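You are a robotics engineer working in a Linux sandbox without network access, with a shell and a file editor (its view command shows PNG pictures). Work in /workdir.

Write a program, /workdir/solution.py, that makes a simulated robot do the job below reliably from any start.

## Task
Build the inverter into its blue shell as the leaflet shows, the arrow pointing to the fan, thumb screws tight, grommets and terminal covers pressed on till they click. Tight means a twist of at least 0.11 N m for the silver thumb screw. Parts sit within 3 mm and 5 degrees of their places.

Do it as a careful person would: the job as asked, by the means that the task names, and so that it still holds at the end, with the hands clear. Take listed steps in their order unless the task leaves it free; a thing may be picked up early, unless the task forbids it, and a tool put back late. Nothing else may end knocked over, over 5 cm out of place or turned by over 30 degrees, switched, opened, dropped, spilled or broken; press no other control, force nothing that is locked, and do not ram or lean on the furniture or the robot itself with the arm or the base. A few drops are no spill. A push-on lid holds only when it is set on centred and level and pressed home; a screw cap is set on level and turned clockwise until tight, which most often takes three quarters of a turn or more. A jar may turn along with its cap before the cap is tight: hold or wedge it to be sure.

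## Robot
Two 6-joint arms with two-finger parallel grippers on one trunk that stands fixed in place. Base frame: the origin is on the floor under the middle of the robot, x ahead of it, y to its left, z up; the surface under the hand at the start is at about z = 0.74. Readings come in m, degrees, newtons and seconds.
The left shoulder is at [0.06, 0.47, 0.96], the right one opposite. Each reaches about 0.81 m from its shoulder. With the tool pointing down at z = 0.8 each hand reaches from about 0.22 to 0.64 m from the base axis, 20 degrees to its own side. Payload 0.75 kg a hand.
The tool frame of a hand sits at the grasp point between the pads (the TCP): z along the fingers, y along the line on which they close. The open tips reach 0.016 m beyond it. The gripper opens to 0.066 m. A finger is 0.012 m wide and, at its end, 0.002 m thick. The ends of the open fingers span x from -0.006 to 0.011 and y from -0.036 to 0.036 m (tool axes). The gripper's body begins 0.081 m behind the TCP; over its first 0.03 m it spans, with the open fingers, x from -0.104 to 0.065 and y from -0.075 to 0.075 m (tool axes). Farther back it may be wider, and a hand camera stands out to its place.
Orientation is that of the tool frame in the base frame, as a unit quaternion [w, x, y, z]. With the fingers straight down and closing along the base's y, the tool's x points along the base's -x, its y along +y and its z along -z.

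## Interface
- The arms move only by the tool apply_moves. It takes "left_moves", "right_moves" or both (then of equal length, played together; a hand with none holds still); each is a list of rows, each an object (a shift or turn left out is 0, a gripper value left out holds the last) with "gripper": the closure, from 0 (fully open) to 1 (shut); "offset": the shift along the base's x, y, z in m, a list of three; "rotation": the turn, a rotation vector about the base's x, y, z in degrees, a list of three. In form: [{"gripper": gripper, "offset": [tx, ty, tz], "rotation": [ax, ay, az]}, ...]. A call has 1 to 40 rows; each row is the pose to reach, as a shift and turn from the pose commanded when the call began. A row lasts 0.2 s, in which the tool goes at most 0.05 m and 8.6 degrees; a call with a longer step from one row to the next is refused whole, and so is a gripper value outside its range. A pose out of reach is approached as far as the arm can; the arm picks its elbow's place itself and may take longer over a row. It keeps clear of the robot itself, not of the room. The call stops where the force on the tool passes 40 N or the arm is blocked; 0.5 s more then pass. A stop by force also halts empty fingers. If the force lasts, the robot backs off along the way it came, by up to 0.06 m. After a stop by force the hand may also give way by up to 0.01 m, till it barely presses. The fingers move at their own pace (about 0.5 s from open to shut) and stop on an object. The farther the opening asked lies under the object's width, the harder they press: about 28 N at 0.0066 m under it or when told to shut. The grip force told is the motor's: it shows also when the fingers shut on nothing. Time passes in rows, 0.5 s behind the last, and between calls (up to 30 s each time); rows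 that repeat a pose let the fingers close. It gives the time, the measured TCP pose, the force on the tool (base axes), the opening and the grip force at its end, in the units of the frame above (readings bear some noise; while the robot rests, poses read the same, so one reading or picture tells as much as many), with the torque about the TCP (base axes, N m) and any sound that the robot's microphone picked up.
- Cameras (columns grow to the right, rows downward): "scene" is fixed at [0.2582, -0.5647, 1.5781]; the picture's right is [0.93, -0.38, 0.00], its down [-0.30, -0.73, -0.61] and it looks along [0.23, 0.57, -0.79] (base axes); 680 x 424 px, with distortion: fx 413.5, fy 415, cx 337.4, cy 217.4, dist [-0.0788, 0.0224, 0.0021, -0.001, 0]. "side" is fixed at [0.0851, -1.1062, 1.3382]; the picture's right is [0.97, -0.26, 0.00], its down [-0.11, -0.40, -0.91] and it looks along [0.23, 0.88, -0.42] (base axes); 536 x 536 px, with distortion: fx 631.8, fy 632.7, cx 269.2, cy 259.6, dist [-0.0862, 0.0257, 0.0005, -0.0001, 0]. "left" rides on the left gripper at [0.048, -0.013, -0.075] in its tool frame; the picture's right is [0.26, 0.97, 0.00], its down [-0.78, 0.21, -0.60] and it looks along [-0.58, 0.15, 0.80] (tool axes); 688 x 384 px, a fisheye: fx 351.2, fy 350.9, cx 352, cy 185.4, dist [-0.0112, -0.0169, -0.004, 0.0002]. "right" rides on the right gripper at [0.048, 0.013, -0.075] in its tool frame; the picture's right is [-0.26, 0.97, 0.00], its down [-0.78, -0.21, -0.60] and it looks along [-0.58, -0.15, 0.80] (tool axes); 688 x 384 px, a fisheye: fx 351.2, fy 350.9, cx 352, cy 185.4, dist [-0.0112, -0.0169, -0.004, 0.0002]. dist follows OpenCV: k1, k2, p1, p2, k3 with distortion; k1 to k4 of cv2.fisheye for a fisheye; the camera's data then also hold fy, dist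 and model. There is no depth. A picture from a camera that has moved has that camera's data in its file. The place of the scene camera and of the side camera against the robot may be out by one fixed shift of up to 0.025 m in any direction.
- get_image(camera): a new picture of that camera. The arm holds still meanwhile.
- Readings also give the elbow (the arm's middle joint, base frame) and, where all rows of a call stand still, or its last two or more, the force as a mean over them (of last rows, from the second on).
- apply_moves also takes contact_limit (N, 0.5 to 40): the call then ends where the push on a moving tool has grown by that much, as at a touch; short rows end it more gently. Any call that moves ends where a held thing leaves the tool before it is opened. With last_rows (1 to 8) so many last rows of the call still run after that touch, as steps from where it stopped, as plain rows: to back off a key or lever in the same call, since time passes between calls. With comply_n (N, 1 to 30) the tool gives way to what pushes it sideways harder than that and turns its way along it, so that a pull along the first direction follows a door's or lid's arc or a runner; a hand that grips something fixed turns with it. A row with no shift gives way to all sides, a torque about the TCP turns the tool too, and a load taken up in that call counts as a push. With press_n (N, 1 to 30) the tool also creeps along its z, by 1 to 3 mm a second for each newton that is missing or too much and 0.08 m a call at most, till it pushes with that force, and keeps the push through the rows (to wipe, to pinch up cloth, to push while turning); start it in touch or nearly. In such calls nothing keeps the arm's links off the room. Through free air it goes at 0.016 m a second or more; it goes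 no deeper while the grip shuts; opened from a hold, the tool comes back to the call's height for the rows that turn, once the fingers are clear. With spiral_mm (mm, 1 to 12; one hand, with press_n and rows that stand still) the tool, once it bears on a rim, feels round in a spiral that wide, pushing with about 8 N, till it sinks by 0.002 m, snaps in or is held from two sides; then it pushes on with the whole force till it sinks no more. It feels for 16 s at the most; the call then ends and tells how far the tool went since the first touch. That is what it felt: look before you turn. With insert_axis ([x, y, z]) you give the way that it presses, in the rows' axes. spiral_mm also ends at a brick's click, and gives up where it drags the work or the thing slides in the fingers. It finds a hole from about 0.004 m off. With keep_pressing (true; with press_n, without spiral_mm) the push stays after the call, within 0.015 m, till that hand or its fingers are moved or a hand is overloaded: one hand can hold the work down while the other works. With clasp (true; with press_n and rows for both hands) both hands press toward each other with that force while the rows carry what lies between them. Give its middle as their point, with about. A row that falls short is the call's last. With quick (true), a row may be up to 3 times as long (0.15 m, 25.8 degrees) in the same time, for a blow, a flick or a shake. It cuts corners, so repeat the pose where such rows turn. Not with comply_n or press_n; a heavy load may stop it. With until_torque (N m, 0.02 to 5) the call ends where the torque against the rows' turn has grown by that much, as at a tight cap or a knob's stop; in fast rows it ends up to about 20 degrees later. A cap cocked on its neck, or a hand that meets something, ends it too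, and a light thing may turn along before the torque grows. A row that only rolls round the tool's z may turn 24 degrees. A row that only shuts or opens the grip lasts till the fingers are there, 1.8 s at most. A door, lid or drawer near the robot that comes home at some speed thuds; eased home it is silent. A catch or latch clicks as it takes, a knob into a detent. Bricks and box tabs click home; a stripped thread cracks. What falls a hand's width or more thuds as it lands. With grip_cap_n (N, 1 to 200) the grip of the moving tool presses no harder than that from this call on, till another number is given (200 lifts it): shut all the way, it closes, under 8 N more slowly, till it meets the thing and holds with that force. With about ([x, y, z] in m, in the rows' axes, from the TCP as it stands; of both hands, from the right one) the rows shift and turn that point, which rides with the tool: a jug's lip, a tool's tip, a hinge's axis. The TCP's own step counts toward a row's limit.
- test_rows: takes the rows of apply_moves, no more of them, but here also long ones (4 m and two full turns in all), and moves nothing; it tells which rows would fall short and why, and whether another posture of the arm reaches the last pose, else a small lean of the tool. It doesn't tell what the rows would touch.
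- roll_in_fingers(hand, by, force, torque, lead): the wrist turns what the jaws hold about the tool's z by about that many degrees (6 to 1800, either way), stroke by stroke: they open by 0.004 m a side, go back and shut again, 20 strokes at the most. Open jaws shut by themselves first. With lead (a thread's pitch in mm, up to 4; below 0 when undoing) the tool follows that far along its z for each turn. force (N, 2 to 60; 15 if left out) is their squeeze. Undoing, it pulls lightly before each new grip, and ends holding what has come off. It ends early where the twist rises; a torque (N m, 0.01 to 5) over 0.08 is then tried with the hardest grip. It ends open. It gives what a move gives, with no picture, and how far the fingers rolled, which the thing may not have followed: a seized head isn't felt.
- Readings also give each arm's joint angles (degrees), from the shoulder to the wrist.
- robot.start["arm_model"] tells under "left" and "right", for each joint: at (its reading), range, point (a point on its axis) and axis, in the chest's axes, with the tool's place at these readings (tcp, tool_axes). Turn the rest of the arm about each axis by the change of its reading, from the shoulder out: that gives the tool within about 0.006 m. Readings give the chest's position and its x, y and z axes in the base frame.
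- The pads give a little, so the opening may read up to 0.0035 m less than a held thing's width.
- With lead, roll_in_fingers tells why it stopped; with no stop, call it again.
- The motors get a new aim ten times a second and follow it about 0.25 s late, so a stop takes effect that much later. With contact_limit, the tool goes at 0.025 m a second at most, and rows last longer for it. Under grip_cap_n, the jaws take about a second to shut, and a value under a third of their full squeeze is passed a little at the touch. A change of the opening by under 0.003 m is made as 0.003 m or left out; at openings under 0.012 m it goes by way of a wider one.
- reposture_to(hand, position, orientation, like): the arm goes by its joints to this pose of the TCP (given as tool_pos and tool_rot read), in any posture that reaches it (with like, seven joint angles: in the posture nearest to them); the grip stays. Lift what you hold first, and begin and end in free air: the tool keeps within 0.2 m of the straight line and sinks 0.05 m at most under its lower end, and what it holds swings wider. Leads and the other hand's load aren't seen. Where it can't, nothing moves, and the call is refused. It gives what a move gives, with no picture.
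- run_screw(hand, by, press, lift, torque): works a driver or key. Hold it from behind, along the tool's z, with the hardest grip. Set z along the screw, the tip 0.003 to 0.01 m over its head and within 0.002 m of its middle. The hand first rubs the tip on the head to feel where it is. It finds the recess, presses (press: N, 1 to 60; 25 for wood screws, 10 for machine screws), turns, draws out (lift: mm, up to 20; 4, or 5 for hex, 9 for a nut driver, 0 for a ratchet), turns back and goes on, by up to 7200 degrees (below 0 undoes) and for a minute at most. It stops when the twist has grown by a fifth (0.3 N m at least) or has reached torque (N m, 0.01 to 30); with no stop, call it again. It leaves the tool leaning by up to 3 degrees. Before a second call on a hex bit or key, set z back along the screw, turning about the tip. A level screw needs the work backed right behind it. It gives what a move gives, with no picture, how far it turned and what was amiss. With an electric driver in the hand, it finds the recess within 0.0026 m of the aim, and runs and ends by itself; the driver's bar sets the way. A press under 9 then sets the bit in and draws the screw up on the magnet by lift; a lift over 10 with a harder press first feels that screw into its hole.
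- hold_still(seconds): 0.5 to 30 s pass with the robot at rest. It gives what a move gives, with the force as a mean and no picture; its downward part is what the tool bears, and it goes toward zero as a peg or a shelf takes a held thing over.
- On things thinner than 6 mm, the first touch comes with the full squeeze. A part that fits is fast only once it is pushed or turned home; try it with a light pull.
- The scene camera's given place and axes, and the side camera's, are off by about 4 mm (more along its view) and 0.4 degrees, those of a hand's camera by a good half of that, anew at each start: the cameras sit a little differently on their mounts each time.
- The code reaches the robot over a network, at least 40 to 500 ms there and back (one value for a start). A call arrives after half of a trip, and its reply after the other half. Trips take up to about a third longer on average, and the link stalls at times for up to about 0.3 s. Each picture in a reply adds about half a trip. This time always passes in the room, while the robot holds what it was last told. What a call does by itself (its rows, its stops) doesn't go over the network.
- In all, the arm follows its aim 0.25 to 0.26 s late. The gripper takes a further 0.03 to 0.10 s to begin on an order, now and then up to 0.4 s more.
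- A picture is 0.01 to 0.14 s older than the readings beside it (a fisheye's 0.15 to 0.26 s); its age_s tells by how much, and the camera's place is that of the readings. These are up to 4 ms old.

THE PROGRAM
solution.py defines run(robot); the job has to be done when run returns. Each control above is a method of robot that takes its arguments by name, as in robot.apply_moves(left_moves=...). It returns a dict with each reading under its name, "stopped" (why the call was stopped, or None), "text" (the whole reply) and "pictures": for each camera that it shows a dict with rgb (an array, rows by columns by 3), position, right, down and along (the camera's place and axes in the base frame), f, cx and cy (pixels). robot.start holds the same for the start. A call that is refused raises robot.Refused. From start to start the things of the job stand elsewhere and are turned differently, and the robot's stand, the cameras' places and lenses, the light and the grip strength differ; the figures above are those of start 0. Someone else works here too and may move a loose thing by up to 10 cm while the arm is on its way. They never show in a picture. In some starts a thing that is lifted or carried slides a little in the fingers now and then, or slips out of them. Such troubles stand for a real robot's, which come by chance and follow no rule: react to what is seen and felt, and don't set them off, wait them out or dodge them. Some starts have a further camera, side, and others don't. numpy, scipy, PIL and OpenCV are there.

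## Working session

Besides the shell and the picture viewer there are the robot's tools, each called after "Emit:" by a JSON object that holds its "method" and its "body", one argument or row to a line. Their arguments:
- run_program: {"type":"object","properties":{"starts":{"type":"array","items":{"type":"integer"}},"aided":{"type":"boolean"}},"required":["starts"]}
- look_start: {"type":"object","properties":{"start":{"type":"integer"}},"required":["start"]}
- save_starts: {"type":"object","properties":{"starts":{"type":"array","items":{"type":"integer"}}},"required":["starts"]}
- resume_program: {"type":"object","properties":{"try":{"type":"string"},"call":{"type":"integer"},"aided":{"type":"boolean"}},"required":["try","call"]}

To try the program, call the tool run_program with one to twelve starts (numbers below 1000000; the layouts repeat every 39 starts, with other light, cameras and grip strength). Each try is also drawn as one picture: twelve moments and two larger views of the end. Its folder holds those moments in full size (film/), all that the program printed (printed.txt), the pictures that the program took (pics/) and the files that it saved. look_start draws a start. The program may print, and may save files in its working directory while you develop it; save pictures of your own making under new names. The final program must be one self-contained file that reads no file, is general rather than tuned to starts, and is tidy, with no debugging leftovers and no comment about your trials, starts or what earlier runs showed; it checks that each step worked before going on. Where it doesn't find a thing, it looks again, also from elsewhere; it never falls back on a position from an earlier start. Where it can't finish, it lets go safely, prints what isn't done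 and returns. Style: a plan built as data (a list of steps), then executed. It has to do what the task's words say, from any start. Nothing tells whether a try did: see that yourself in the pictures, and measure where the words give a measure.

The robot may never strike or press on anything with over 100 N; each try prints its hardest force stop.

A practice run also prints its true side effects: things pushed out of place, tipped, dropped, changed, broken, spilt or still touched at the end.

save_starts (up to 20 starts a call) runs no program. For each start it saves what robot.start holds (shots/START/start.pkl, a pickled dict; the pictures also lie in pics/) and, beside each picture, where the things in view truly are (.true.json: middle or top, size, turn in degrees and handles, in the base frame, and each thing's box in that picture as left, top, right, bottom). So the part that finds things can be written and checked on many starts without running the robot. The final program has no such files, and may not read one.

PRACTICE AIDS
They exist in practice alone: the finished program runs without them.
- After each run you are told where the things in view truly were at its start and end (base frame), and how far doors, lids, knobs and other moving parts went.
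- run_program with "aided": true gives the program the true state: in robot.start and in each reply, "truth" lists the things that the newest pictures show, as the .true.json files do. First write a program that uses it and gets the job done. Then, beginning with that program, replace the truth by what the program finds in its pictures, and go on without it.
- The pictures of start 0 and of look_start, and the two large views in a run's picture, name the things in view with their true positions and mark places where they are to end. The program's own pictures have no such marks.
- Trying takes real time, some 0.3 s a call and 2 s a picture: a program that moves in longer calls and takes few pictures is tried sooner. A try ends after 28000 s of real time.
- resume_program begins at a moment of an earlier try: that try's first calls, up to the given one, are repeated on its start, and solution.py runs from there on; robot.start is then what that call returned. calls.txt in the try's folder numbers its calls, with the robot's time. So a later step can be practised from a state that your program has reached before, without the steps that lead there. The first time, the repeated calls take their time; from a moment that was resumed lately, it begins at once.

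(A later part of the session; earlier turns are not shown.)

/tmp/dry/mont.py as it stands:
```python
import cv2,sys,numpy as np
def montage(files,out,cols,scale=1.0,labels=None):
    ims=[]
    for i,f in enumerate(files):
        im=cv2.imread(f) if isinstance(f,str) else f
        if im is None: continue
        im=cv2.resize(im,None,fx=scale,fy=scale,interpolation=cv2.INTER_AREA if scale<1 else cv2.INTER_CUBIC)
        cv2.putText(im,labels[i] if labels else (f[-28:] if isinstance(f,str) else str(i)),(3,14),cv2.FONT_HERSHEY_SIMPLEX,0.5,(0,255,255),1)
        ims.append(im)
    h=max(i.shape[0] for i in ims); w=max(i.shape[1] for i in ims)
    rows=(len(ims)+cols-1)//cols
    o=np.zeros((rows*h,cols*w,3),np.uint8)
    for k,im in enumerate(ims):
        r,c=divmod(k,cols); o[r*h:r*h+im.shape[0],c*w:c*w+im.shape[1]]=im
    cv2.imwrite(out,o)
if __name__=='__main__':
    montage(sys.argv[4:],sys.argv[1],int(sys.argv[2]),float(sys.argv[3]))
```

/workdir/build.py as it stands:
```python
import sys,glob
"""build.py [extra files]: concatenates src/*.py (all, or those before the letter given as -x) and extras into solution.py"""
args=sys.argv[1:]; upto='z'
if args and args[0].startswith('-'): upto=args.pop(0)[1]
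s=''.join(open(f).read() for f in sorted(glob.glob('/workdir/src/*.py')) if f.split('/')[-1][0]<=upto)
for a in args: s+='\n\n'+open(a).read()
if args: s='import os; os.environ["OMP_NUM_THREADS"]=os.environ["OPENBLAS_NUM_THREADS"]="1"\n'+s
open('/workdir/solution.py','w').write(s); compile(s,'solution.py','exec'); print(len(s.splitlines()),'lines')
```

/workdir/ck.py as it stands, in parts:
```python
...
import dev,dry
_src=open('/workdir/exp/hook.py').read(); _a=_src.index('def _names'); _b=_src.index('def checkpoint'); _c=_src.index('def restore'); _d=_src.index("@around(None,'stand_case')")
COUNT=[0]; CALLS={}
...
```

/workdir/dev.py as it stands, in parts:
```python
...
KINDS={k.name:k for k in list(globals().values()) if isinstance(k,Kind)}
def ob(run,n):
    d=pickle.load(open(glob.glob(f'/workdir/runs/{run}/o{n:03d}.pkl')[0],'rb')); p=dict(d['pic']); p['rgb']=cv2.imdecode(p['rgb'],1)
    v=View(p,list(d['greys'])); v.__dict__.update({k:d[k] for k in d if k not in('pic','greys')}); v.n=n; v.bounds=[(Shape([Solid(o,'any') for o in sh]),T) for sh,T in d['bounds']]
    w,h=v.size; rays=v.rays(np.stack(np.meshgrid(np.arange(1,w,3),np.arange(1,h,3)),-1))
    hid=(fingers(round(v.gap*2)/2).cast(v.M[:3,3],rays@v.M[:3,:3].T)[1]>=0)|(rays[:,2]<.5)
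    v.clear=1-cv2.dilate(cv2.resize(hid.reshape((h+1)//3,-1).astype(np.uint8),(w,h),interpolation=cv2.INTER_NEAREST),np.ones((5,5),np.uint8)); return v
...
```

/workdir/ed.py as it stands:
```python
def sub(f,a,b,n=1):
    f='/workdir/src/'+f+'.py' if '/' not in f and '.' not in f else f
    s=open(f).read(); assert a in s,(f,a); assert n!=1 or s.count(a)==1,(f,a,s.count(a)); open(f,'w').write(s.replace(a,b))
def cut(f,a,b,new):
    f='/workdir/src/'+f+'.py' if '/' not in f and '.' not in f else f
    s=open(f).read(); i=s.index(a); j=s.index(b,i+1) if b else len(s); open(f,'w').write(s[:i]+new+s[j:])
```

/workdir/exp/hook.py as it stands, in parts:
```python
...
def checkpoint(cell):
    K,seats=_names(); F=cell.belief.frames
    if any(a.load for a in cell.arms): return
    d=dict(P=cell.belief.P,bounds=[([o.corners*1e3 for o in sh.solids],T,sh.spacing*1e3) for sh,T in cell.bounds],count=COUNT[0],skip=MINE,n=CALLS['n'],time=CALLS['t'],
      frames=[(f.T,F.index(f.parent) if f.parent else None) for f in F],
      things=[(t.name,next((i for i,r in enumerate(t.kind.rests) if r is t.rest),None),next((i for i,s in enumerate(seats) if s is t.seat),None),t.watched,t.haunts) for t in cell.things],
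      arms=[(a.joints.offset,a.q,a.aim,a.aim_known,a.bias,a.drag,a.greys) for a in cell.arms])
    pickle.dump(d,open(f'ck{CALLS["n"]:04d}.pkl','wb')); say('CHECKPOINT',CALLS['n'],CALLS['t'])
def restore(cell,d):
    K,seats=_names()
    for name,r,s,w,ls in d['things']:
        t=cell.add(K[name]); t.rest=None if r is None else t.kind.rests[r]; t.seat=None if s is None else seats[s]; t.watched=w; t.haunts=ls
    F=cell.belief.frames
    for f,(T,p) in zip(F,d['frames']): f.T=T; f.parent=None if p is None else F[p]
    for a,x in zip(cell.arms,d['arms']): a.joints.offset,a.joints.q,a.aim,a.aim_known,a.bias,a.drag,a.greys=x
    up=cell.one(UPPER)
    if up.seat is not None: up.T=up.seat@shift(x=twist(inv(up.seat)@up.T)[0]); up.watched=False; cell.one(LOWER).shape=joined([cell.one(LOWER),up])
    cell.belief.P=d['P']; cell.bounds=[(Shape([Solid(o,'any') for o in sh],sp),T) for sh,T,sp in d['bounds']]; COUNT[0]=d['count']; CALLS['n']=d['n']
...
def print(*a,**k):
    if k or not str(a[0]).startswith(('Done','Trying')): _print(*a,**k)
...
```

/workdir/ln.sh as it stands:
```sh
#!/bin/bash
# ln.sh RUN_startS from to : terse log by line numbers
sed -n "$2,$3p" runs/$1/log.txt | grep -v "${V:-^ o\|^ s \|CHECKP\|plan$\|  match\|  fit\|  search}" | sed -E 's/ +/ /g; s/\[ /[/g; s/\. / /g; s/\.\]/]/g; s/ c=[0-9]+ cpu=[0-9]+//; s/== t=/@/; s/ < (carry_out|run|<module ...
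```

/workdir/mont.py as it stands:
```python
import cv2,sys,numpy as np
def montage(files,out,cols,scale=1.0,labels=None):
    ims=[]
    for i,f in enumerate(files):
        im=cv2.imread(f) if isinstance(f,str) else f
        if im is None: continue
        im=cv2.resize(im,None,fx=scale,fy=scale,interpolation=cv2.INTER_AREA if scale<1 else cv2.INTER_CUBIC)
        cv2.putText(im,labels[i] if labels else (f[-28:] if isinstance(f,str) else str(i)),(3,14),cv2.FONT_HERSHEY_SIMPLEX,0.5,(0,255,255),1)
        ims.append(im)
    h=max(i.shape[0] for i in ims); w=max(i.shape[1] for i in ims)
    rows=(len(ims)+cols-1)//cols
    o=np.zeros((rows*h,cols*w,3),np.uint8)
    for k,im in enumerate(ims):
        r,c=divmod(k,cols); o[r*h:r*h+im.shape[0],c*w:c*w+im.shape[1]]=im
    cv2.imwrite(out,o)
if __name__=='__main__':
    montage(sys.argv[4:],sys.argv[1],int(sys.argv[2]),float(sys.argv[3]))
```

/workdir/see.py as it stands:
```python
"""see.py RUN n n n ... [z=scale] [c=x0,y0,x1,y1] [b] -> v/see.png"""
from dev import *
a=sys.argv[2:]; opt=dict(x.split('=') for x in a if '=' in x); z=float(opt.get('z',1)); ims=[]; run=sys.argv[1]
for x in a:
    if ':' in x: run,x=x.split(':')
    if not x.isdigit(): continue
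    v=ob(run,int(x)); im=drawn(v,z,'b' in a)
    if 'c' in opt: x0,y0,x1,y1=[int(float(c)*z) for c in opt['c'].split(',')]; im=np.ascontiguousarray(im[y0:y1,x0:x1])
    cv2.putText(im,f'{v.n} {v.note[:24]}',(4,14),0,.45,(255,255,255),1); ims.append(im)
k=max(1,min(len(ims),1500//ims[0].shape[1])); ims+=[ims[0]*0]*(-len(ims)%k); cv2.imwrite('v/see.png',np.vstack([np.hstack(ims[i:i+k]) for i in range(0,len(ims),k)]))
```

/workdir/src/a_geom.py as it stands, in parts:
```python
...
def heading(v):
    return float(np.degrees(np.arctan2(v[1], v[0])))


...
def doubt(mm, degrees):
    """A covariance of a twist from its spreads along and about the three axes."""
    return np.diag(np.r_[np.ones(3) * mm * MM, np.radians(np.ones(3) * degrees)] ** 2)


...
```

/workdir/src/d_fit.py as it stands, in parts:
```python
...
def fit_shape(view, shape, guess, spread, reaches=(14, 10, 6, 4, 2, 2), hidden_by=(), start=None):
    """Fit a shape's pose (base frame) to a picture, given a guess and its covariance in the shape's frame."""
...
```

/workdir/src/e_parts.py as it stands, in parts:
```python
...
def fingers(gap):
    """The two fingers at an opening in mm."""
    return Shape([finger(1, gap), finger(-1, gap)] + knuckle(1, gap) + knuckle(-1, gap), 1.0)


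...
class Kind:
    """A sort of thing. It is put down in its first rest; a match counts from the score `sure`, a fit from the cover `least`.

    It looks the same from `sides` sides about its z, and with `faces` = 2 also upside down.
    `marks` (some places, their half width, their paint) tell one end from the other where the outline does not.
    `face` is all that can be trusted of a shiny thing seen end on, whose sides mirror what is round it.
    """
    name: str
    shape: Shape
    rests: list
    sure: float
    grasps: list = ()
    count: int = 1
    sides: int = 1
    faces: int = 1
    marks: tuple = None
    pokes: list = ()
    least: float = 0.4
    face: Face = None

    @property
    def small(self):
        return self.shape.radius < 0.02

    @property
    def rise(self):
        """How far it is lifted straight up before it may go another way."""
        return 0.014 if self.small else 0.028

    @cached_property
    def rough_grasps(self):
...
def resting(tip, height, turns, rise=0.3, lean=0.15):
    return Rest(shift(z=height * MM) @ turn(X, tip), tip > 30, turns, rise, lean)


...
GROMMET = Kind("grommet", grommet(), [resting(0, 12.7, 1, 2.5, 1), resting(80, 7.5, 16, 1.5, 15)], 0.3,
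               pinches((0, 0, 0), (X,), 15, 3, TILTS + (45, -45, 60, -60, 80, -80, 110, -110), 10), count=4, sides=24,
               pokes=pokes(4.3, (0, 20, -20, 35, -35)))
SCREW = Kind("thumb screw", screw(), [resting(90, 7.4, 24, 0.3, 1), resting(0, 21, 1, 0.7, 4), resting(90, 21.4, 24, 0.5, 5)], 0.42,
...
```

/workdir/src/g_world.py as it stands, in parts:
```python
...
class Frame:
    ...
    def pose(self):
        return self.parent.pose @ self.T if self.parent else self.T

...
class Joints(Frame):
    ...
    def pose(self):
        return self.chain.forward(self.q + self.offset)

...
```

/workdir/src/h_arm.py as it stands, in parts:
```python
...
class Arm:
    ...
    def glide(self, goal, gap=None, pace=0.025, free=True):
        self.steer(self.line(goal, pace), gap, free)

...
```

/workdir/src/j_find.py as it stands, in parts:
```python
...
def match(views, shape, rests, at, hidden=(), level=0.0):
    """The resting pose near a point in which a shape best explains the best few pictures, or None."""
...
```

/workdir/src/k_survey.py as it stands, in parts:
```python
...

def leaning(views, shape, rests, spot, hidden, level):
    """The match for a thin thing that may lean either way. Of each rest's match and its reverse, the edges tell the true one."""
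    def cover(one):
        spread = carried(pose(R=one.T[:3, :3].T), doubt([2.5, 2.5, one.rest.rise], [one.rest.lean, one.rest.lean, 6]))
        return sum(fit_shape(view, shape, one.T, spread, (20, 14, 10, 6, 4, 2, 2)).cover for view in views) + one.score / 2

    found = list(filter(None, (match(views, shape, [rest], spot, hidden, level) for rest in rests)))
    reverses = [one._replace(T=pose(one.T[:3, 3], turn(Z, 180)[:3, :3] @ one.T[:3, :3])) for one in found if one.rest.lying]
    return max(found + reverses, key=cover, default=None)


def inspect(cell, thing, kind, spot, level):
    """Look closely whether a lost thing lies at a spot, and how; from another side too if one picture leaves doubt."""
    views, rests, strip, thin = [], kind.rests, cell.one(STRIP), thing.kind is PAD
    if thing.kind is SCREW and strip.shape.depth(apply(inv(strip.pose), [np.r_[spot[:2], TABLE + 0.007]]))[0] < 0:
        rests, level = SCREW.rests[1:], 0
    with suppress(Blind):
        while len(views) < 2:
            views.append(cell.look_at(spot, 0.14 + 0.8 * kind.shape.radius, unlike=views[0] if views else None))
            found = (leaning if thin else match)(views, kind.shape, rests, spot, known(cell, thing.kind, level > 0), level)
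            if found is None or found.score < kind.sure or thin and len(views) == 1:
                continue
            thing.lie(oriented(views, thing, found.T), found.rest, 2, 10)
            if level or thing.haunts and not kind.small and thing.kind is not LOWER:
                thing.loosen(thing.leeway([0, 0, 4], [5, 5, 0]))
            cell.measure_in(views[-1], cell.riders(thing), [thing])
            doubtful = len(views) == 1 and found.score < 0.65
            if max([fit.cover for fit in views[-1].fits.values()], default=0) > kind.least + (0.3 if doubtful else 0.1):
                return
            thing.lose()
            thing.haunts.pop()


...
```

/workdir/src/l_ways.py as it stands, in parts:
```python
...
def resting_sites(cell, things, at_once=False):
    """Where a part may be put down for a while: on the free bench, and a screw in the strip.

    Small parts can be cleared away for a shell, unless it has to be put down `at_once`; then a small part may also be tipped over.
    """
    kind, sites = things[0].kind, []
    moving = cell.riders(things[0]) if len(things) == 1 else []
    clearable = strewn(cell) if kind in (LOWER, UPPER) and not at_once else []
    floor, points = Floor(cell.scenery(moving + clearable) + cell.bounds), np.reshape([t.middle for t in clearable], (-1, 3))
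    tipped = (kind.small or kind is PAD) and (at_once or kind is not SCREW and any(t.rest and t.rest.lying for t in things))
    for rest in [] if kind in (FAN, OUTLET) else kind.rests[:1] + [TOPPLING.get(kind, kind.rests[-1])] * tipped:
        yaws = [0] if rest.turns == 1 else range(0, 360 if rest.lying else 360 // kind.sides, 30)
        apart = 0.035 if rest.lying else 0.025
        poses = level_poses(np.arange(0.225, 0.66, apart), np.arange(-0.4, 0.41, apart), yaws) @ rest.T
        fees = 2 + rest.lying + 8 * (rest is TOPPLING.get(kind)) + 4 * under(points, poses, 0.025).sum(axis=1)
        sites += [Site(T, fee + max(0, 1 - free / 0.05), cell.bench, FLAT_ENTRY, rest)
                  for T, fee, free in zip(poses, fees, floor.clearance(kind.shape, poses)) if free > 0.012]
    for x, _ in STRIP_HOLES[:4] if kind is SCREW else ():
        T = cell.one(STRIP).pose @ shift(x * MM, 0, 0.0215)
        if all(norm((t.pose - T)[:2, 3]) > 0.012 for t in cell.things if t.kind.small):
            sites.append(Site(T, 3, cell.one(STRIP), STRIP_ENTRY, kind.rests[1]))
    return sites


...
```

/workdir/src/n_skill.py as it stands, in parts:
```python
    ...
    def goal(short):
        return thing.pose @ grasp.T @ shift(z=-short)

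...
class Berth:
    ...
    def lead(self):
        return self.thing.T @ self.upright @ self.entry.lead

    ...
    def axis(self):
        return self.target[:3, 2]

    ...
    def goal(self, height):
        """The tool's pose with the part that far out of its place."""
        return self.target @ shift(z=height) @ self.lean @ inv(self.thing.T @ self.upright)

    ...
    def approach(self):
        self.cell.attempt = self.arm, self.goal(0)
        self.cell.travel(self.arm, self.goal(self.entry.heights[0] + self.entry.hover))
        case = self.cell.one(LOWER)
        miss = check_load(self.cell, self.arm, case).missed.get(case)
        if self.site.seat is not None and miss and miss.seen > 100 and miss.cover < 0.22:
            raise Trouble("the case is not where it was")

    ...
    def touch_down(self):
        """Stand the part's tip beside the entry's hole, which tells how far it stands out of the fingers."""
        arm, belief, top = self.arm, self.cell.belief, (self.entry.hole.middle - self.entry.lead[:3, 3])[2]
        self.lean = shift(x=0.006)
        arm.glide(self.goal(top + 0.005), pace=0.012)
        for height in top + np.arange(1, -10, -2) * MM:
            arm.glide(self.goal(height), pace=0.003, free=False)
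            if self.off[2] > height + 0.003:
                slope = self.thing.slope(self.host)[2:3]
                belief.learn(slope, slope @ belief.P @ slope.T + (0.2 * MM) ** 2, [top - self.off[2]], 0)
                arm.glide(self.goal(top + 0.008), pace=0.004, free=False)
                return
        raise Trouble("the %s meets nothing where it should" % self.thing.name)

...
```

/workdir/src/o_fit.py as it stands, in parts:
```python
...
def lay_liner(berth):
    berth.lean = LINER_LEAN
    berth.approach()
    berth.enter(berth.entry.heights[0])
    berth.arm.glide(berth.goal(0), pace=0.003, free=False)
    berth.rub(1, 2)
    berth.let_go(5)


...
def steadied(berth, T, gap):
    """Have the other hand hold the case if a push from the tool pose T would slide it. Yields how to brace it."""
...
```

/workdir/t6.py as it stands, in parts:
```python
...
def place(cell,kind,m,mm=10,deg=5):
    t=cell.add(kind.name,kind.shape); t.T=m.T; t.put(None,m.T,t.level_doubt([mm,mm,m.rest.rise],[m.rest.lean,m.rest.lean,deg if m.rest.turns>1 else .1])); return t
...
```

```bash
cd /workdir && V='^ s \|CHECKP\|plan$\|  match\|  fit\|  search' W=200 ./ln.sh 040_start3 136 214 | grep -v "^ o1[0-9] \|^ o[0-9] "
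```

```text
@271 take gro0[325 -155 749] y0 t0 right tilt 0 w 15 q [48 30.8 106.5 2.6 44.4 122.7]
 o44 r gro0:0.99/1.1 up:0.89/1.1 rack:0.88/1.2 fan:0.68/1.1 | scr0:0.36(139) scr2:0.41(86)
 o45 r gro0:0.98/0.5 up:0.88/0.8 rack:0.93/0.5 fan:0.86/0.4 scr0:0.50/0.4 scr2:0.61/0.4 | 
 shut 12.5 [-0.8 0.4 -0.2 0.3 0 -0.3] gro0[325 -155 749] y15 t0 true[323 -156 749] y-159 t0
 o46 r gro0:0.82/0.9 up:0.96/0.6 rack:0.81/0.6 fan:0.77/0.5 scr2:0.61/0.1 | scr0:0.43(141)
 inhand 12.5 [-0.2 0.2 -0.4 -1.1 -0.2 0 ]
@294 bring gro0 to seat [472.1 -58.1 753.1] q [42.9 61.7 44.3 3.4 75.5 102 ]
 o47 r gro0:0.84/0.3 low:0.90/0.9 strip:0.56/0.9 rack:1.00/1.3 fan:0.68/1.2 | scr2:0.26(174)
 o48 r gro0:0.69/0.0 low:0.86/0.5 strip:0.70/0.9 rack:1.00/0.3 fan:0.74/0.3 | scr2:0.34(136)
 o49 r gro0:0.62/0.0 low:0.86/0.8 strip:0.70/0.9 rack:1.00/0.6 fan:0.64/0.6 scr2:0.51/0.9 | 
 entered 0.0084 [0.1 -0.2 6.8 -0.5 0.5 0.2] F [2.9 2.7 -0.9] gap 13.3
 o50 r gro0:0.72/0.0 low:0.83/0.5 strip:0.68/0.5 rack:0.94/1.0 fan:0.65/0.9 scr2:0.52/0.8 | 
 rub 2 from 11.9 [-1.6 -0.2 5 -0.3 0.5 0.1] F [-6.4 -6.3 1.4] gap 13.3
 o51 r gro0:0.59/0.0 low:0.75/0.6 strip:0.65/0.4 | rack:0.28(18) fan:0.00(52) scr2:0.34(133)
 sunk True [-1.4 0.3 5 -0.4 0.5 0.2] F [-6.4 -6.3 1.4] gap 13.3
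 press 25 2/8:4.3 11/20:3.2 15/20:2.8 19/26:2.4 5/11:2.4 -2/14:3.9 False
@346 poke gro0
 o52 r gro0:0.98/2.4 low:0.86/2.1 strip:0.68/2.7 | 
 o53 r gro0:0.92/0.6 low:0.83/0.7 strip:0.75/0.8 | 
 !! 377.4 stopped in row 4 (right hand)
 TROUBLE ('the right hand was stopped in row 4 (right hand)',) @ play < spy < push < press < poke < press_home
 press 60 6/6:4.3 14/18:4.0 16/16:3.9 19/24:3.5 23/24:3.0 29/33:2.6 33/34:2.2 2/4:2.1 False
 o54 r gro0:0.88/5.2 low:0.81/1.0 strip:0.59/1.0 | scr3:0.00(19)
 result gro0 True [0 0.2 0.4 -0.7 -0.6 0 ] TO[0 -0.2 2.8] y13 t6
@384 take low[503 29 770] y30 t0 left tilt 30 w 3 q [55.5 59.5 54.6 -35.3 65.6 -81.6]
 o55 l low:0.91/0.6 strip:0.58/1.6 board:0.28/2.4 rack:0.79/1.5 fan:0.71/1.2 scr3:0.50/1.2 | gro1:0.38(24)
 o56 l low:0.91/0.6 board:0.75/0.4 rack:0.67/0.6 fan:0.81/0.6 | scr3:0.41(69) gro1:0.32(25)
 shut 3.4 [-0.7 0.3 -0.3 -0.3 0 0.5] low[502 29 770] y31 t0 true[501 24 769] y30 t0
 o57 l low:0.99/3.9 strip:0.44/0.5 board:0.77/0.8 rack:0.97/0.3 fan:0.91/0.3 | scr3:0.31(36)
 inhand 3.4 [1.3 1.4 -3.2 3.7 -0.4 1.1]
@418 bring low to bench [430 20 740] q [40.5 64.9 43.3 29.1 65.1 102.9]
 o58 l low:0.49/1.6 strip:0.64/0.1 | 
 o59 l low:0.44/0.1 strip:0.72/0.4 | 
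 entered 0.0 [0.7 2.1 3.7 0.5 -0.2 0.3] F [-10.3 7.8 -3.5] gap 2.7
 sunk False [0 2.2 4.4 0.3 0 -0.3] F [-3.1 2.2 -4.4] gap 2.7
 o60 l low:0.80/0.1 strip:0.72/0.2 | 
 entered 0.0 [1.4 4.9 7.8 0.8 -0.2 0.5] F [-14 12.2 -2.1] gap 2.7
 o61 l low:0.68/0.1 strip:0.68/0.1 | 
 sunk False [1.1 2.8 3.7 0.3 -0.2 -0.3] F [-1.4 1.9 -2.9] gap 2.7
 o62 l low:0.72/0.0 strip:0.69/0.1 | 
 entered 0.0 [1.3 3.5 2.4 0.3 0.3 -0.1] F [-2 1.7 -1.8] gap 2.7
 sunk True [1.2 2.9 2.1 0.7 -0.3 0 ] F [3.5 -3.3 -3.5] gap 2.7
 o63 l low:0.92/2.9 strip:0.70/0.5 | 
 result low True [1 2.2 0.2 0 0 -0.5] true[431 16 769] y-106 t0
@470 take gro3[400 -199 748] y0 t1 right tilt 0 w 15 q [37 33.7 100.7 1.7 47.1 127.3]
 o64 r gro3:0.99/0.7 up:0.80/0.8 rack:0.79/0.7 fan:0.68/0.7 out:0.90/0.7 scr0:0.72/0.6 | 
 o65 r gro3:0.98/0.2 up:0.78/0.5 rack:0.83/0.4 fan:0.56/0.4 out:0.50/0.4 scr0:0.61/0.2 | 
 shut 12.9 [-0.7 -0.9 -0.2 0 -0.1 -0.3] gro3[400 -199 748] y0 t1 true[397 -202 749] y-3 t0
 o66 r gro3:0.88/1.8 up:0.69/0.5 rack:0.78/0.5 fan:0.68/0.5 out:0.66/0.5 scr0:0.77/0.2 | 
 inhand 12.9 [-0.2 0.1 -1.5 -1.1 0 0 ]
@497 bring gro3 to seat [354.3 -32.7 753.1] q [55.4 47.9 71.6 1.2 61.9 -108.6]
 o67 r gro3:0.79/0.1 low:0.80/1.0 strip:0.49/0.6 board:0.45/0.4 liner:0.75/1.0 gro0:0.57/1.5 | 
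 o68 r gro3:0.61/0.1 low:0.79/0.3 strip:0.58/0.3 board:0.39/0.2 gro0:0.61/0.1 | 
 o69 r gro3:0.59/0.1 low:0.81/0.1 strip:0.54/0.2 board:0.47/0.4 gro0:0.67/0.2 | 
 entered 0.0084 [1.2 1.5 6.4 -1.6 -0.2 -0.7] F [-2.3 -4.2 -1.1] gap 13.3
 o70 r gro3:0.58/0.0 low:0.81/0.1 strip:0.50/0.1 board:0.38/0.1 gro0:0.63/0.0 | 
 rub 2 from 6.6 [1.4 1.7 6.3 0.2 -0.2 0.1] F [-0.5 -2.2 9.4] gap 13.3
 o71 r gro3:0.58/0.1 low:0.80/0.1 strip:0.60/0.1 board:0.42/0.2 gro0:0.65/0.1 | 
 sunk True [-0.5 1.8 6.5 0 0.1 -0.2] F [-0.3 -1.4 -0.9] gap 13.3
 press 25 3/3:6.5 10/10:6.5 17/21:6.4 19/20:6.0 6/7:6.1 -0/1:7.3 False
@550 poke gro3
 o72 r low:0.79/0.6 strip:0.68/0.8 rack:0.57/0.5 | gro3:0.00(93)
 TROUBLE ('the grommet is not where it was',) @ sight < poke < press_home
 o73 l low:0.87/0.2 strip:0.70/0.2 liner:0.51/0.7 gro0:0.76/0.2 gro1:0.75/0.4 | 
@564 seek gro3
```

```bash
cd /workdir && python see.py 040_start3 68 71 72 z=2 c=180,100,480,330; grep -h "^  press 25\|^  sunk\|bring gro" runs/035*/log.txt runs/040*/log.txt | awk '/bring gro.* to seat/{g=1;next} /bring/{g=0} /sunk/{s=$0} /press 25/{if(g){split(s,a,"["); split(a[2],b," "); print b[3], $3,$4,$5,$6, $NF}; g=0}' | sed -E 's/-?[0-9]+\/[0-9]+://g' | awk '{printf "%s>%s,%s,%s,%s%s  ", $1,$2,$3,$4,$5,substr($6,1,1)} END{print ""}'
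```

```text
5.9>5.6,4.4,3.5,1.1F  4.1>4.0,3.8,3.1,2.5F  6.5>5.2,3.8,2.9,1.9F  4.6>4.1,3.3,2.6,2.3F  6.>5.5,3.9,3.2,2.3F  4.6>4.4,3.8,3.5,1.1F  5.7>4.2,3.6,3.3,2.4F  5.7>5.2,4.2,4.1,4.0F  5.9>7.8,6.8,5.8,5.5F  4.7>3.6,3.3,3.1,-0.4T  4.8>4.8,4.6,4.1,3.3F  5.8>5.3,4.5,3.5,-0.5T  4.4>4.4,4.3,4.2,4.2F  4.5>4.2,3.7,3.3,1.4F  4.8>4.7,4.4,4.3,4.0F  5.4>5.0,4.5,3.9,3.2F  3.6>3.5,2.8,2.3,1.8F  5.>4.5,4.3,4.4,3.7F  5.8>5.9,5.9,5.7,5.5F  5.9>5.6,4.9,4.4,4.4F  5.2>5.1,4.0,3.5,2.7F  5.5>5.3,3.7,3.2,2.4F  4.7>4.2,3.8,3.6,3.4F  6.1>5.8,5.9,5.8,5.6F  5.3>4.2,3.8,3.3,-0.1T  4.2>4.1,3.9,3.5,1.4F  5.1>5.1,5.0,4.6,4.3F  5.>4.0,4.0,3.6,3.0F  5.1>5.0,4.3,4.1,3.7F  4.9>5.0,4.8,4.9,4.6F  6.>5.4,4.2,3.9,3.3F  5.4>5.4,5.0,4.1,3.7F  5.9>5.6,5.0,4.2,3.6F  5.>4.3,3.2,2.8,2.4F  6.5>6.5,6.5,6.4,6.0F  5.8>6.6,6.5,6.3,6.2F  6.1>5.5,5.3,4.5,3.8F  5.4>5.1,5.0,4.3,3.2F  5.2>5.1,4.9,3.8,3.3F  6.1>4.7,4.0,2.9,2.3F  5.2>5.1,4.5,4.1,3.9F  6.>6.1,5.8,5.4,5.1F  6.>6.1,5.3,4.3,3.4F  5.2>7.4,7.2,7.2,7.1F  6.>4.8,4.3,4.1,3.7F  3.9>4.2,4.0,3.3,0.8F  5.8>5.1,4.2,3.6,3.1F  6.>4.4,4.0,3.9,3.8F  
```

View /workdir/v/see.png

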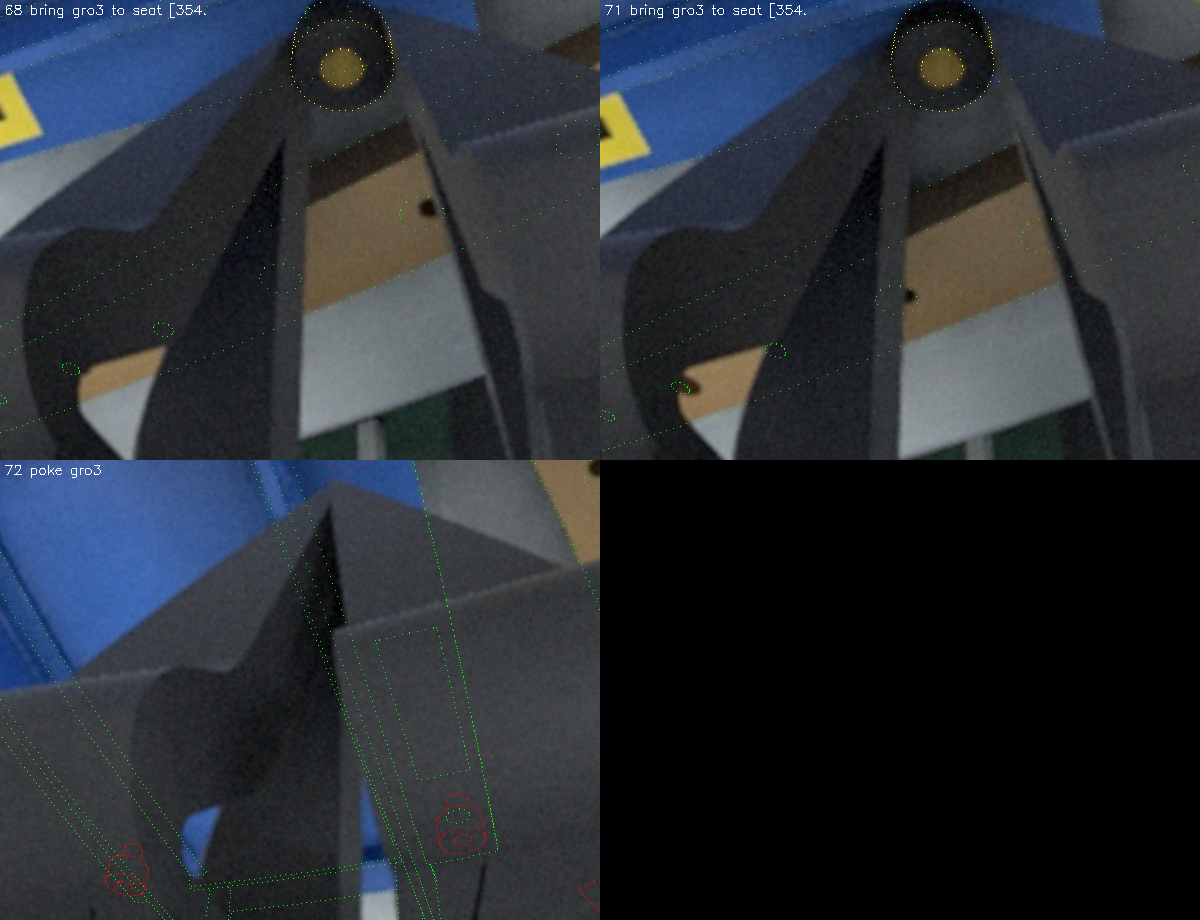

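```bash
cd /workdir && python - <<'EOF'
from dev import *
for n in (66,71,72,73):
    v=ob('040_start3',n); print(n,[(np.round(np.array(x['centre'])*1e3),x['tilt']) for x in v.truth if 'grommet' in x['name']],[(np.round(np.array(x['centre'])*1e3),x['yaw']) for x in v.truth if 'lower' in x['name']], dict(v.things)['lower shell'][:3,3]*1e3, heading(dict(v.things)['lower shell'][:3,0]))
EOF
python see.py 040_start3 67 69 71 72 z=1.6 c=130,0,560,230; W=130 ./ln.sh 040_start3 214 260 | head -24
```

```text
66 [(array([392., 101., 751.]), 4), (array([600., 237., 749.]), 0), (array([ 401., -200.,  786.]), 0), (array([509.,  66., 750.]), 2)] [(array([431.,  16., 769.]), -106.0)] [431.82  18.38 740.2 ] -105.53631322579778
71 [(array([392., 101., 751.]), 3), (array([600., 237., 749.]), 0), (array([356., -35., 758.]), 1), (array([509.,  66., 750.]), 2)] [(array([431.,  16., 769.]), -106.0)] [431.86  18.27 740.41] -105.54912181456122
72 [(array([392., 100., 751.]), 3), (array([600., 237., 749.]), 0), (array([333., -28., 749.]), 180), (array([509.,  66., 750.]), 2)] [(array([431.,  16., 769.]), -106.0)] [431.52  18.05 740.4 ] -105.37969677288642
73 [(array([392., 100., 751.]), 3), (array([600., 237., 749.]), 0), (array([333., -28., 749.]), 180), (array([509.,  66., 750.]), 2)] [(array([431.,  16., 769.]), -106.0)] [431.53  17.99 740.42] -105.48753457347179
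@564 seek gro3
@567 inspect grommet [332.7 -25.4 746.8] 0.0
 -> gro3 lost true[333 -28 749] y-84 t180
@574 inspect grommet [300.7 18.8 748.6] 0.0
 -> gro3 lost true[333 -28 749] y-84 t180
@586 inspect grommet [381.4 56 757.6] 0.009
 -> gro3 lost true[333 -28 749] y-84 t180
@596 inspect grommet [368.7 -70 778.6] 0.03
 -> gro3 lost true[333 -28 749] y-84 t180
@610 inspect grommet [333.5 -25.5 746.8] 0.0
 -> gro3 lost true[333 -28 749] y-84 t180
@619 inspect grommet [302.3 18.8 748.6] 0.0
 -> gro3 lost true[333 -28 749] y-84 t180
@626 inspect grommet [368.6 -69.9 778.7] 0.0301
 -> gro3 lost true[333 -28 749] y-84 t180
```

View /workdir/v/see.png

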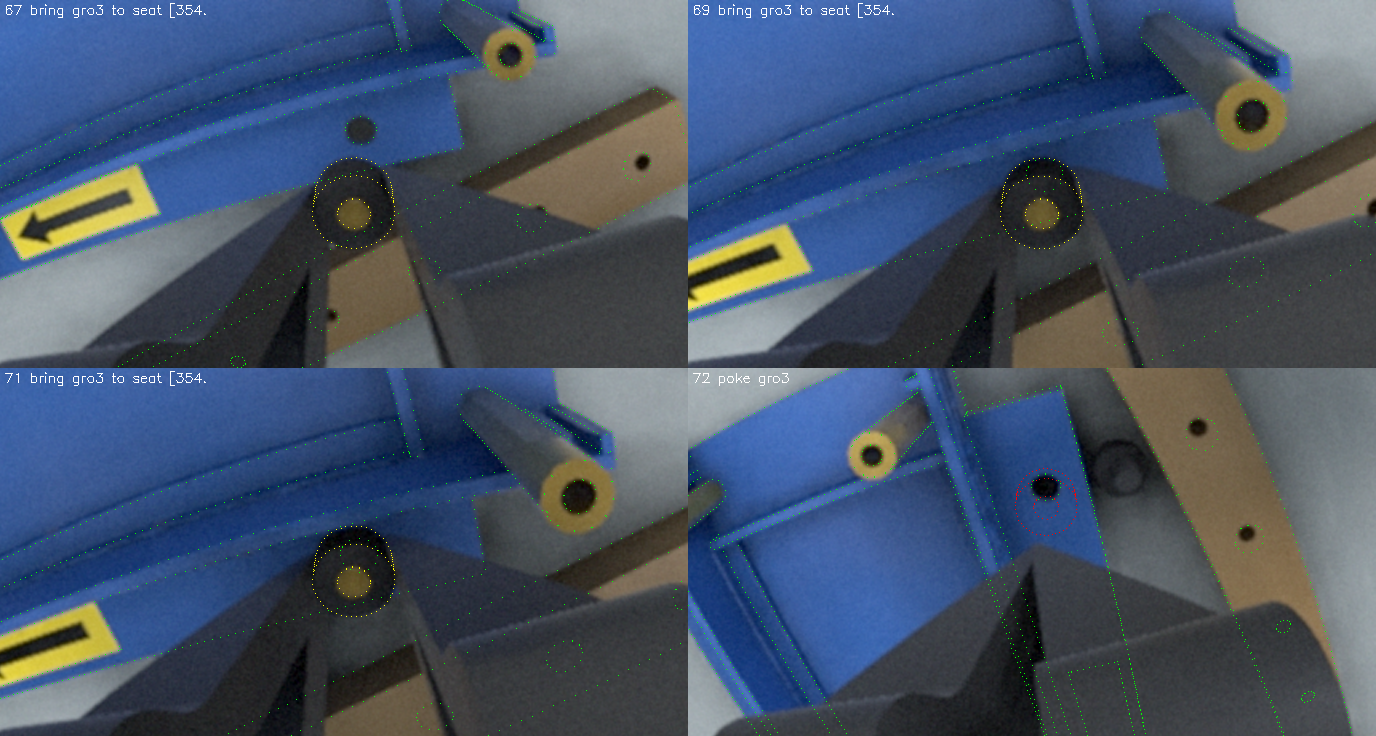

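```bash
cd /workdir && ls -d runs/0[23]*_* runs/04*_* | wc -l; for f in runs/0[234]*/log.txt; do awk -v d=${f:5:11} '/^== .*(take|bring)/{t=$0} /TROUBLE.*(left the fingers|left the tool|turned in the fingers)/{print d, substr(t,index(t,"cpu=")+7,26), substr($0,13,42), substr($0,index($0,"@"),46); w=1} /  sought/{if(w)print "     ",$0; w=0}' $f; done | sed -E 's/ +/ /g' | cut -c1-150; grep -h "thud" runs/0[34]*/log.txt | sed -E 's/[0-9.]+/N/g' | sort | uniq -c | sort -rn | head -5
```

```text
67
030_start9/ take liner[430. 243. 759.] 'the liner has left the fingers',) @ check @ check_load < pick < fetch < carry_out < run
032_start3/ bring liner to seat [442. 'the liner has left the fingers',) @ check @ check_load < look < approach < insert < lay_
032_start3/ bring liner to seat [441.8 'the liner has left the fingers',) @ check @ check_load < look < approach < insert < lay_
032_start3/ bring liner to seat [441. 'the liner has left the fingers',) @ check @ check_load < look < approach < insert < lay_
032_start3/ bring liner to seat [441. 'the liner has left the fingers',) @ check @ check_load < look < approach < insert < lay_
032_start3/ bring liner to seat [441. 'the liner has left the fingers',) @ check @ check_load < look < approach < insert < lay_
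032_start3/ bring liner to seat [441. 'the liner has left the fingers',) @ check @ check_load < look < approach < insert < lay_
032_start3/ take liner[470. 255. 757. 'the liner has left the fingers',) @ check @ check_load < pick < fetch < carry_out < run
032_start9/ bring liner to seat [414.1 'the liner has left the fingers',) @ check @ check_load < look < sink < insert < lay_line
035_start1/ bring scr2 to seat [340.3 'the left hand was stopped in row 2 (left @ play < steer < glide < enter < work_in < ins
035_start1/ bring scr2 to bench [254. 'the thumb screw has left the fingers',) @ @ check_load < look < approach < insert < put_
 sought scr2[281. 96. 747.] y166 t90 true[284. 90. 747.] y-14.0 t90
035_start1/ bring scr3 to seat [406.2 'the right hand was stopped in row 9 (righ @ play < wind < tighten < carry_out < run < <m
035_start1/ bring scr3 to seat [406.2 'the right hand was stopped in row 7 (righ @ play < wind < tighten < carry_out < run < <m
 sought red[226. -73. 749.] y-0 t0 true[ 359. -129. 749.] y55.0 t0
035_start12 take liner[427. 244. 758.] 'the liner has left the fingers',) @ check @ check_load < pick < fetch < carry_out < run
 sought liner[373. 444. 744.] y144 t1 true[371. 444. 742.] y-35.0 t0
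035_start12 take liner[373. 444. 744.] 'the liner has left the fingers',) @ check @ check_load < pick < fetch < carry_out < run
 sought liner[371. 450. 744.] y157 t1 true[368. 451. 742.] y-23.0 t0
035_start12 take liner[371. 450. 744.] 'the liner has left the fingers',) @ check @ check_load < pick < fetch < carry_out < run
 sought liner[371. 451. 743.] y157 t0 true[368. 452. 742.] y-22.0 t0
035_start3/ bring pad to seat [375.6 'the left hand was stopped in row 29 (left @ play < steer < go < travel < approach < inse
035_start3/ bring pad to bench [556.4 'the thermal pad has left the fingers',) @ @ check_load < look < approach < insert < put_
 sought pad lost true[412. 71. 781.] y158.0 t75
035_start3/ take out[ 524. -266. 771 'the right hand was stopped in row 5 (righ @ play < steer < glide < pick < fetch < carry_
035_start3/ bring out to bench [ 523. 'the outlet end has left the fingers',) @ @ check_load < look < approach < insert < put_
 sought out[ 524. -266. 771.] y1 t3 true[ 520. -270. 770.] y0.0 t87
035_start3/ bring scr3 to seat [365.9 'the left hand was stopped in row 6 (left @ play < wind < tighten < carry_out < run < <m
035_start3/ bring scr3 to seat [365.9 'the left hand was stopped in row 9 (left @ play < wind < tighten < carry_out < run < <m
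 sought pad lost true[422. -43. 775.] y165.0 t89
035_start3/ bring scr3 to seat [365.9 'the left hand was stopped in row 5 (left @ play < wind < tighten < carry_out < run < <m
 sought pad lost true[425. -51. 775.] y164.0 t89
035_start6/ bring scr1 to seat [353.9 'the left hand was stopped in row 7 (left @ play < wind < tighten < carry_out < run < <m
035_start6/ bring scr1 to seat [353.9 'the left hand was stopped in row 6 (left @ play < wind < tighten < carry_out < run < <m
 sought scr2[535. 222. 747.] y151 t90 true[540. 219. 747.] y151.0 t90
035_start8/ take liner[473. 297. 759. 'the liner has left the fingers',) @ check @ check_load < pick < fetch < carry_out < run
 sought liner[316. 464. 748.] y47 t2 true[322. 465. 744.] y-133.0 t2
035_start9/ take liner[430. 242. 759.] 'the liner has left the fingers',) @ check @ check_load < pick < fetch < carry_out < run
 sought liner lost true[356. 522. 2.] y-22.0 t0
035_start9/ bring scr2 to seat [ 372. 'the right hand was stopped in row 10 (rig @ play < wind < tighten < carry_out < run < <m
 sought liner lost true[356. 522. 2.] y-22.0 t0
038_start2/ bring scr0 to seat [431.5 'the left hand was stopped in row 7 (left @ play < wind < tighten < secure < carry_out <
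038_start2/ bring scr0 to seat [431.5 'the left hand was stopped in row 11 (left @ play < wind < tighten < secure < carry_out <
 sought scr2[371. 132. 747.] y-58 t90 true[372. 129. 747.] y121.0 t90
038_start2/ bring scr2 to seat [ 479.8 'the right hand was stopped in row 5 (righ @ play < wind < tighten < secure < carry_out <
038_start2/ bring scr2 to seat [ 479.8 'the right hand was stopped in row 8 (righ @ play < wind < tighten < secure < carry_out <
038_start2/ bring scr2 to seat [ 479.8 'the right hand was stopped in row 4 (righ @ play < wind < tighten < secure < carry_out <
038_start2/ bring scr2 to seat [ 479.8 'the right hand was stopped in row 3 (righ @ play < wind < tighten < secure < carry_out <
040_start12 bring scr1 to seat [ 346. 'the right hand was stopped in row 2 (righ @ play < relax < wind < tighten < carry_out < 
 sought scr2[541. 411. 747.] y2 t91 true[539. 411. 747.] y-180.0 t90
040_start12 bring scr2 to seat [307.9 'the left hand was stopped in row 7 (left @ play < wind < tighten < carry_out < run < <m
 sought scr3[226. -20. 747.] y179 t90 true[224. -20. 747.] y-1.0 t90
040_start12 bring scr3 to seat [392. 'the left hand was stopped in row 9 (left @ play < wind < tighten < carry_out < run < <m
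040_start12 bring scr3 to seat [392. 'the left hand was stopped in row 8 (left @ play < wind < tighten < carry_out < run < <m
040_start12 bring scr3 to seat [392. 'the left hand was stopped in row 6 (left @ play < wind < tighten < carry_out < run < <m
040_start14 bring scr0 to seat [ 409. 'the right hand was stopped in row 9 (righ @ play < wind < tighten < carry_out < run < <m
 sought scr1[253. 477. 747.] y-93 t90 true[474. 245. 749.] y94.0 t65
040_start21 bring scr0 to seat [404.5 'the left hand was stopped in row 5 (left @ play < wind < tighten < carry_out < run < <m
 sought scr3[ 499. -289. 747.] y32 t90 true[ 497. -297. 747.] y-151.0 t90
040_start21 bring scr3 to seat [335.4 'the right hand was stopped in row 9 (righ @ play < wind < tighten < carry_out < run < <m
 sought scr1[367. -74. 747.] y4 t90 true[367. -76. 747.] y3.0 t90
040_start21 bring scr1 to seat [438.4 'the left hand was stopped in row 20 (left @ play < wind < tighten < carry_out < run < <m
 sought red[339. 36. 749.] y-0 t0 true[ 554. -186. 749.] y-118.0 t0
040_start25 bring scr0 to seat [414.2 'the right hand was stopped in row 10 (rig @ play < wind < tighten < carry_out < run < <m
 sought scr2[541. 223. 747.] y-178 t90 true[539. 227. 747.] y-175.0 t90
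040_start3/ bring scr1 to seat [458.8 'the left hand was stopped in row 8 (left @ play < wind < tighten < carry_out < run < <m
 sought scr3[ 574. -394. 747.] y-0 t90 true[ 570. -401. 747.] y179.0 t90
040_start33 bring scr3 to seat [399.6 'the right hand was stopped in row 11 (rig @ play < wind < tighten < carry_out < run < <m
 sought scr1[402. -51. 747.] y-88 t90 true[407. -51. 747.] y91.0 t90
040_start33 bring scr1 to seat [519.4 'the left hand was stopped in row 12 (left @ play < wind < tighten < carry_out < run < <m
040_start7/ take up[ 300. -388. 762. 'the right hand was stopped in row 5 (righ @ play < steer < glide < pick < fetch < carry_
 sought up[ 299. -390. 762.] y107 t0 true[ 302. -390. 761.] y106.0 t0
040_start7/ bring scr2 to seat [404.5 'the left hand was stopped in row 6 (left @ play < wind < tighten < carry_out < run < <m
040_start7/ bring scr2 to seat [404.5 'the left hand was stopped in row 2 (left @ play < relax < wind < tighten < carry_out < 
040_start7/ bring scr2 to seat [404.5 'the left hand was stopped in row 10 (left @ play < wind < tighten < carry_out < run < <m
 sought scr1[313. 94. 747.] y79 t90 true[319. 94. 747.] y-101.0 t90
041_start25 ring scr0 to seat [414.2 - 'the right hand was stopped in row 8 (righ @ play < wind < tighten < carry_out < run < <m
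 sought scr2[540. 225. 747.] y-175 t90 true[539. 228. 747.] y-179.0 t90
041_start25 bring scr2 to seat [499.1 'the left hand was stopped in row 7 (left @ play < wind < tighten < carry_out < run < <m
 sought scr3[438. 363. 747.] y177 t90 true[436. 365. 747.] y1.0 t90
041_start25 bring scr3 to seat [585.9 'the left hand was stopped in row 8 (left @ play < wind < tighten < carry_out < run < <m
      4    !! N heard: thud
      1    !! N heard: thud, thud, thud
```

```bash
cd /workdir && cat > /tmp/e4.py <<'EOF'
from ed import *
cut('n_skill','''        """Stand the part's tip beside the entry's hole''','''        arm.glide(self.goal(top + 0.005)''','''        """Stand the part's tip beside the entry's hole, which tells how far it stands out of the fingers."""
        arm, belief, hole = self.arm, self.cell.belief, self.entry.hole
        top = (hole.middle - self.entry.lead[:3, 3])[2] if hole else self.entry.heights[0]
        self.lean = pose(0.006 * self.place[0, :3])
''')
sub('o_fit','''    berth.approach()
    with steadied(berth, berth.goal(0), berth.opening) as brace:''','''    berth.approach()
    if berth.axis[2] > 0.9:
        berth.touch_down()
    with steadied(berth, berth.goal(0), berth.opening) as brace:''')
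sub('e_parts','''    `face` is all that can be trusted of a shiny thing seen end on, whose sides mirror what is round it.
''','''    `face` is all that can be trusted of a shiny thing seen end on, whose sides mirror what is round it.
    `fallen` are further rests, into which it gets only by a fall.
''')
sub('e_parts','''    face: Face = None

    @property
    def small''','''    face: Face = None
    fallen: tuple = ()

    @property
    def small''')
sub('e_parts','tip > 30, turns','30 < tip < 150, turns')
sub('e_parts','''TILTS + (45, -45, 60, -60, 80, -80, 110, -110), 10), count=4, sides=24,
               pokes=pokes(4.3, (0, 20, -20, 35, -35)))''','''TILTS + (45, -45, 60, -60, 80, -80, 110, -110, 135, -135), 10), count=4, sides=24,
               pokes=pokes(4.3, (0, 20, -20, 35, -35)), fallen=(resting(180, 4.3, 1),))''')
sub('k_survey','''    views, rests, strip, thin = [], kind.rests, cell.one(STRIP), thing.kind is PAD''','''    views, rests, strip, thin = [], [*kind.rests, *kind.fallen * bool(thing.haunts)], cell.one(STRIP), thing.kind is PAD''')
sub('l_ways','''any(t.rest and t.rest.lying for t in things))''','''any(t.rest and t.rest.T[2, 2] < 0.8 for t in things))''')
sub('exp/hook.py','''next((i for i,r in enumerate(t.kind.rests) if r is t.rest),None)''','''next((i for i,r in enumerate([*t.kind.rests,*t.kind.fallen]) if r is t.rest),None)''')
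sub('exp/hook.py','''else t.kind.rests[r];''','''else [*t.kind.rests,*t.kind.fallen][r];''')
EOF
PYTHONPATH=$PYTHONPATH:. python /tmp/e4.py; python build.py; python - <<'EOF'
from dev import *
for ns in ((74,),(75,),(75,76)):
    V=[ob('040_start3',n) for n in ns]; print(ns,V[0].note)
    for r in [*GROMMET.rests,*GROMMET.fallen]:
        m=match(V,GROMMET.shape,[r],np.array([.3327,-.0254,.7468]),[(KINDS[n].shape,T) for n,T in V[0].things if T[2,3]>0 and n!='strip'])
        f=fit_shape(V[-1],GROMMET.shape,m.T,doubt([2,2,1],[1,1,0.01]),(10,6,4,2,2)); print('  ',round(m.score,2),round(m.gain*1e6),round(f.cover,2),(m.T[:3,3]*1e3).round())
EOF
```

```text
2995 lines
(74,) seek gro3
   0.52 138 0.33 [334. -26. 753.]
   0.84 204 0.2 [329. -25. 747.]
   0.95 181 0.39 [334. -26. 744.]
(75,) inspect grommet [332.7 -25.4 746.8] 0.0
   0.52 147 0.29 [333. -27. 753.]
   0.84 207 0.17 [329. -26. 747.]
   0.95 179 0.39 [333. -26. 744.]
(75, 76) inspect grommet [332.7 -25.4 746.8] 0.0
   0.5 264 0.49 [334. -25. 753.]
   0.83 348 0.21 [329. -25. 747.]
   0.92 340 0.91 [334. -26. 744.]
```

```bash
cd /workdir && cat > /tmp/e5.py <<'EOF'
from ed import *
sub('k_survey','''    views, rests, strip, thin = [], [*kind.rests, *kind.fallen * bool(thing.haunts)], cell.one(STRIP), thing.kind is PAD
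''','''    views, rests, strip = [], [*kind.rests, *kind.fallen * bool(thing.haunts)], cell.one(STRIP)
    vague = thing.kind is PAD or len(rests) > len(kind.rests)
''')
sub('k_survey','(leaning if thin else match)','(likeliest if vague else match)')
sub('k_survey','or thin and len(views)','or vague and len(views)')
sub('k_survey','''def leaning(views, shape, rests, spot, hidden, level):
    """The match for a thin thing that may lean either way. Of each rest's match and its reverse, the edges tell the true one."""''','''def likeliest(views, shape, rests, spot, hidden, level):
    """The match for a thing whose paint does not tell how it lies. Of each rest's match and its reverse, the edges tell the true one."""''')
EOF
PYTHONPATH=$PYTHONPATH:. python /tmp/e5.py; grep -n leaning *.py exp/*.py | grep -v solution | head -3; for s in 14 21 7; do echo "#$s"; grep -n "TROUBLE\|FAILED" runs/040_start$s/log.txt | grep -v "wind < tighten" | sed -E 's/ +/ /g; s/: the force on the tool.*one//; s/ < (carry_out|run).*//; s/TROUBLE //' | cut -c1-150; done
```

```text
#14
590: ('the fingers did not shut on the thumb screw',) @ take_head < tighten
748: ('the fingers did not shut on the thumb screw as they should',) @ close_in < pick < shift_part < fetch
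756: ('the thumb screw is not where it was',) @ sight < close_in < pick < shift_part < fetch
804: ('the thumb screw is nowhere to be seen',) @ find_lost
856: ('the thumb screw is nowhere to be seen',) @ find_lost
904: ('the thumb screw is nowhere to be seen',) @ find_lost
905:FAILED thumb screw enough
#21
269: ('the grommet has not clicked',) @ press_home
551: ('the upper shell does not sit right',) @ check_fit < true_lid
880: ('the fingers did not shut on the thumb screw',) @ take_head < tighten
1023: ('there is no way to bring the red cover',) @ fetch
1037: ('there is no way to bring the red cover',) @ fetch
1183: ('the right hand was stopped in row 3 (right hand)',) @ play < spy < push < press < push_on
1192: ('the red cover is not where it was',) @ sight < poke < press_home
1257: ("the right hand was kept back by the robot's own limits",) @ play < spy < push < press < push_on
1260: ("the left hand was kept back by the robot's own limits",) @ play < steer < glide < draw_back < steadied < __exit__ < push_on
1267:FAILED red cover enough
1274: ('there is no way to bring the black cover',) @ fetch
1290:FAILED black cover enough
#7
344: ('the thermal pad lies otherwise than it seemed',) @ close_in < pick < shift_part < fetch
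464: ('the right hand was stopped in row 5 (right hand): the held thing left the tool; the commanded pose is now the measured one',) @ play < steer < 
544: ('the thumb screw is not in its hole',) @ tighten
728: ('the fingers did not shut on the thumb screw',) @ take_head < tighten
734: ('the fingers did not shut on the thumb screw',) @ take_head < tighten
740: ('the fingers did not shut on the thumb screw',) @ take_head < tighten
746: ('the fingers did not shut on the thumb screw',) @ take_head < tighten
747:FAILED thumb screw enough
778: ('there is no place to look from',) @ look_at < inspect < find < seek < put_down < shift_part < set_aside < stand_case
```

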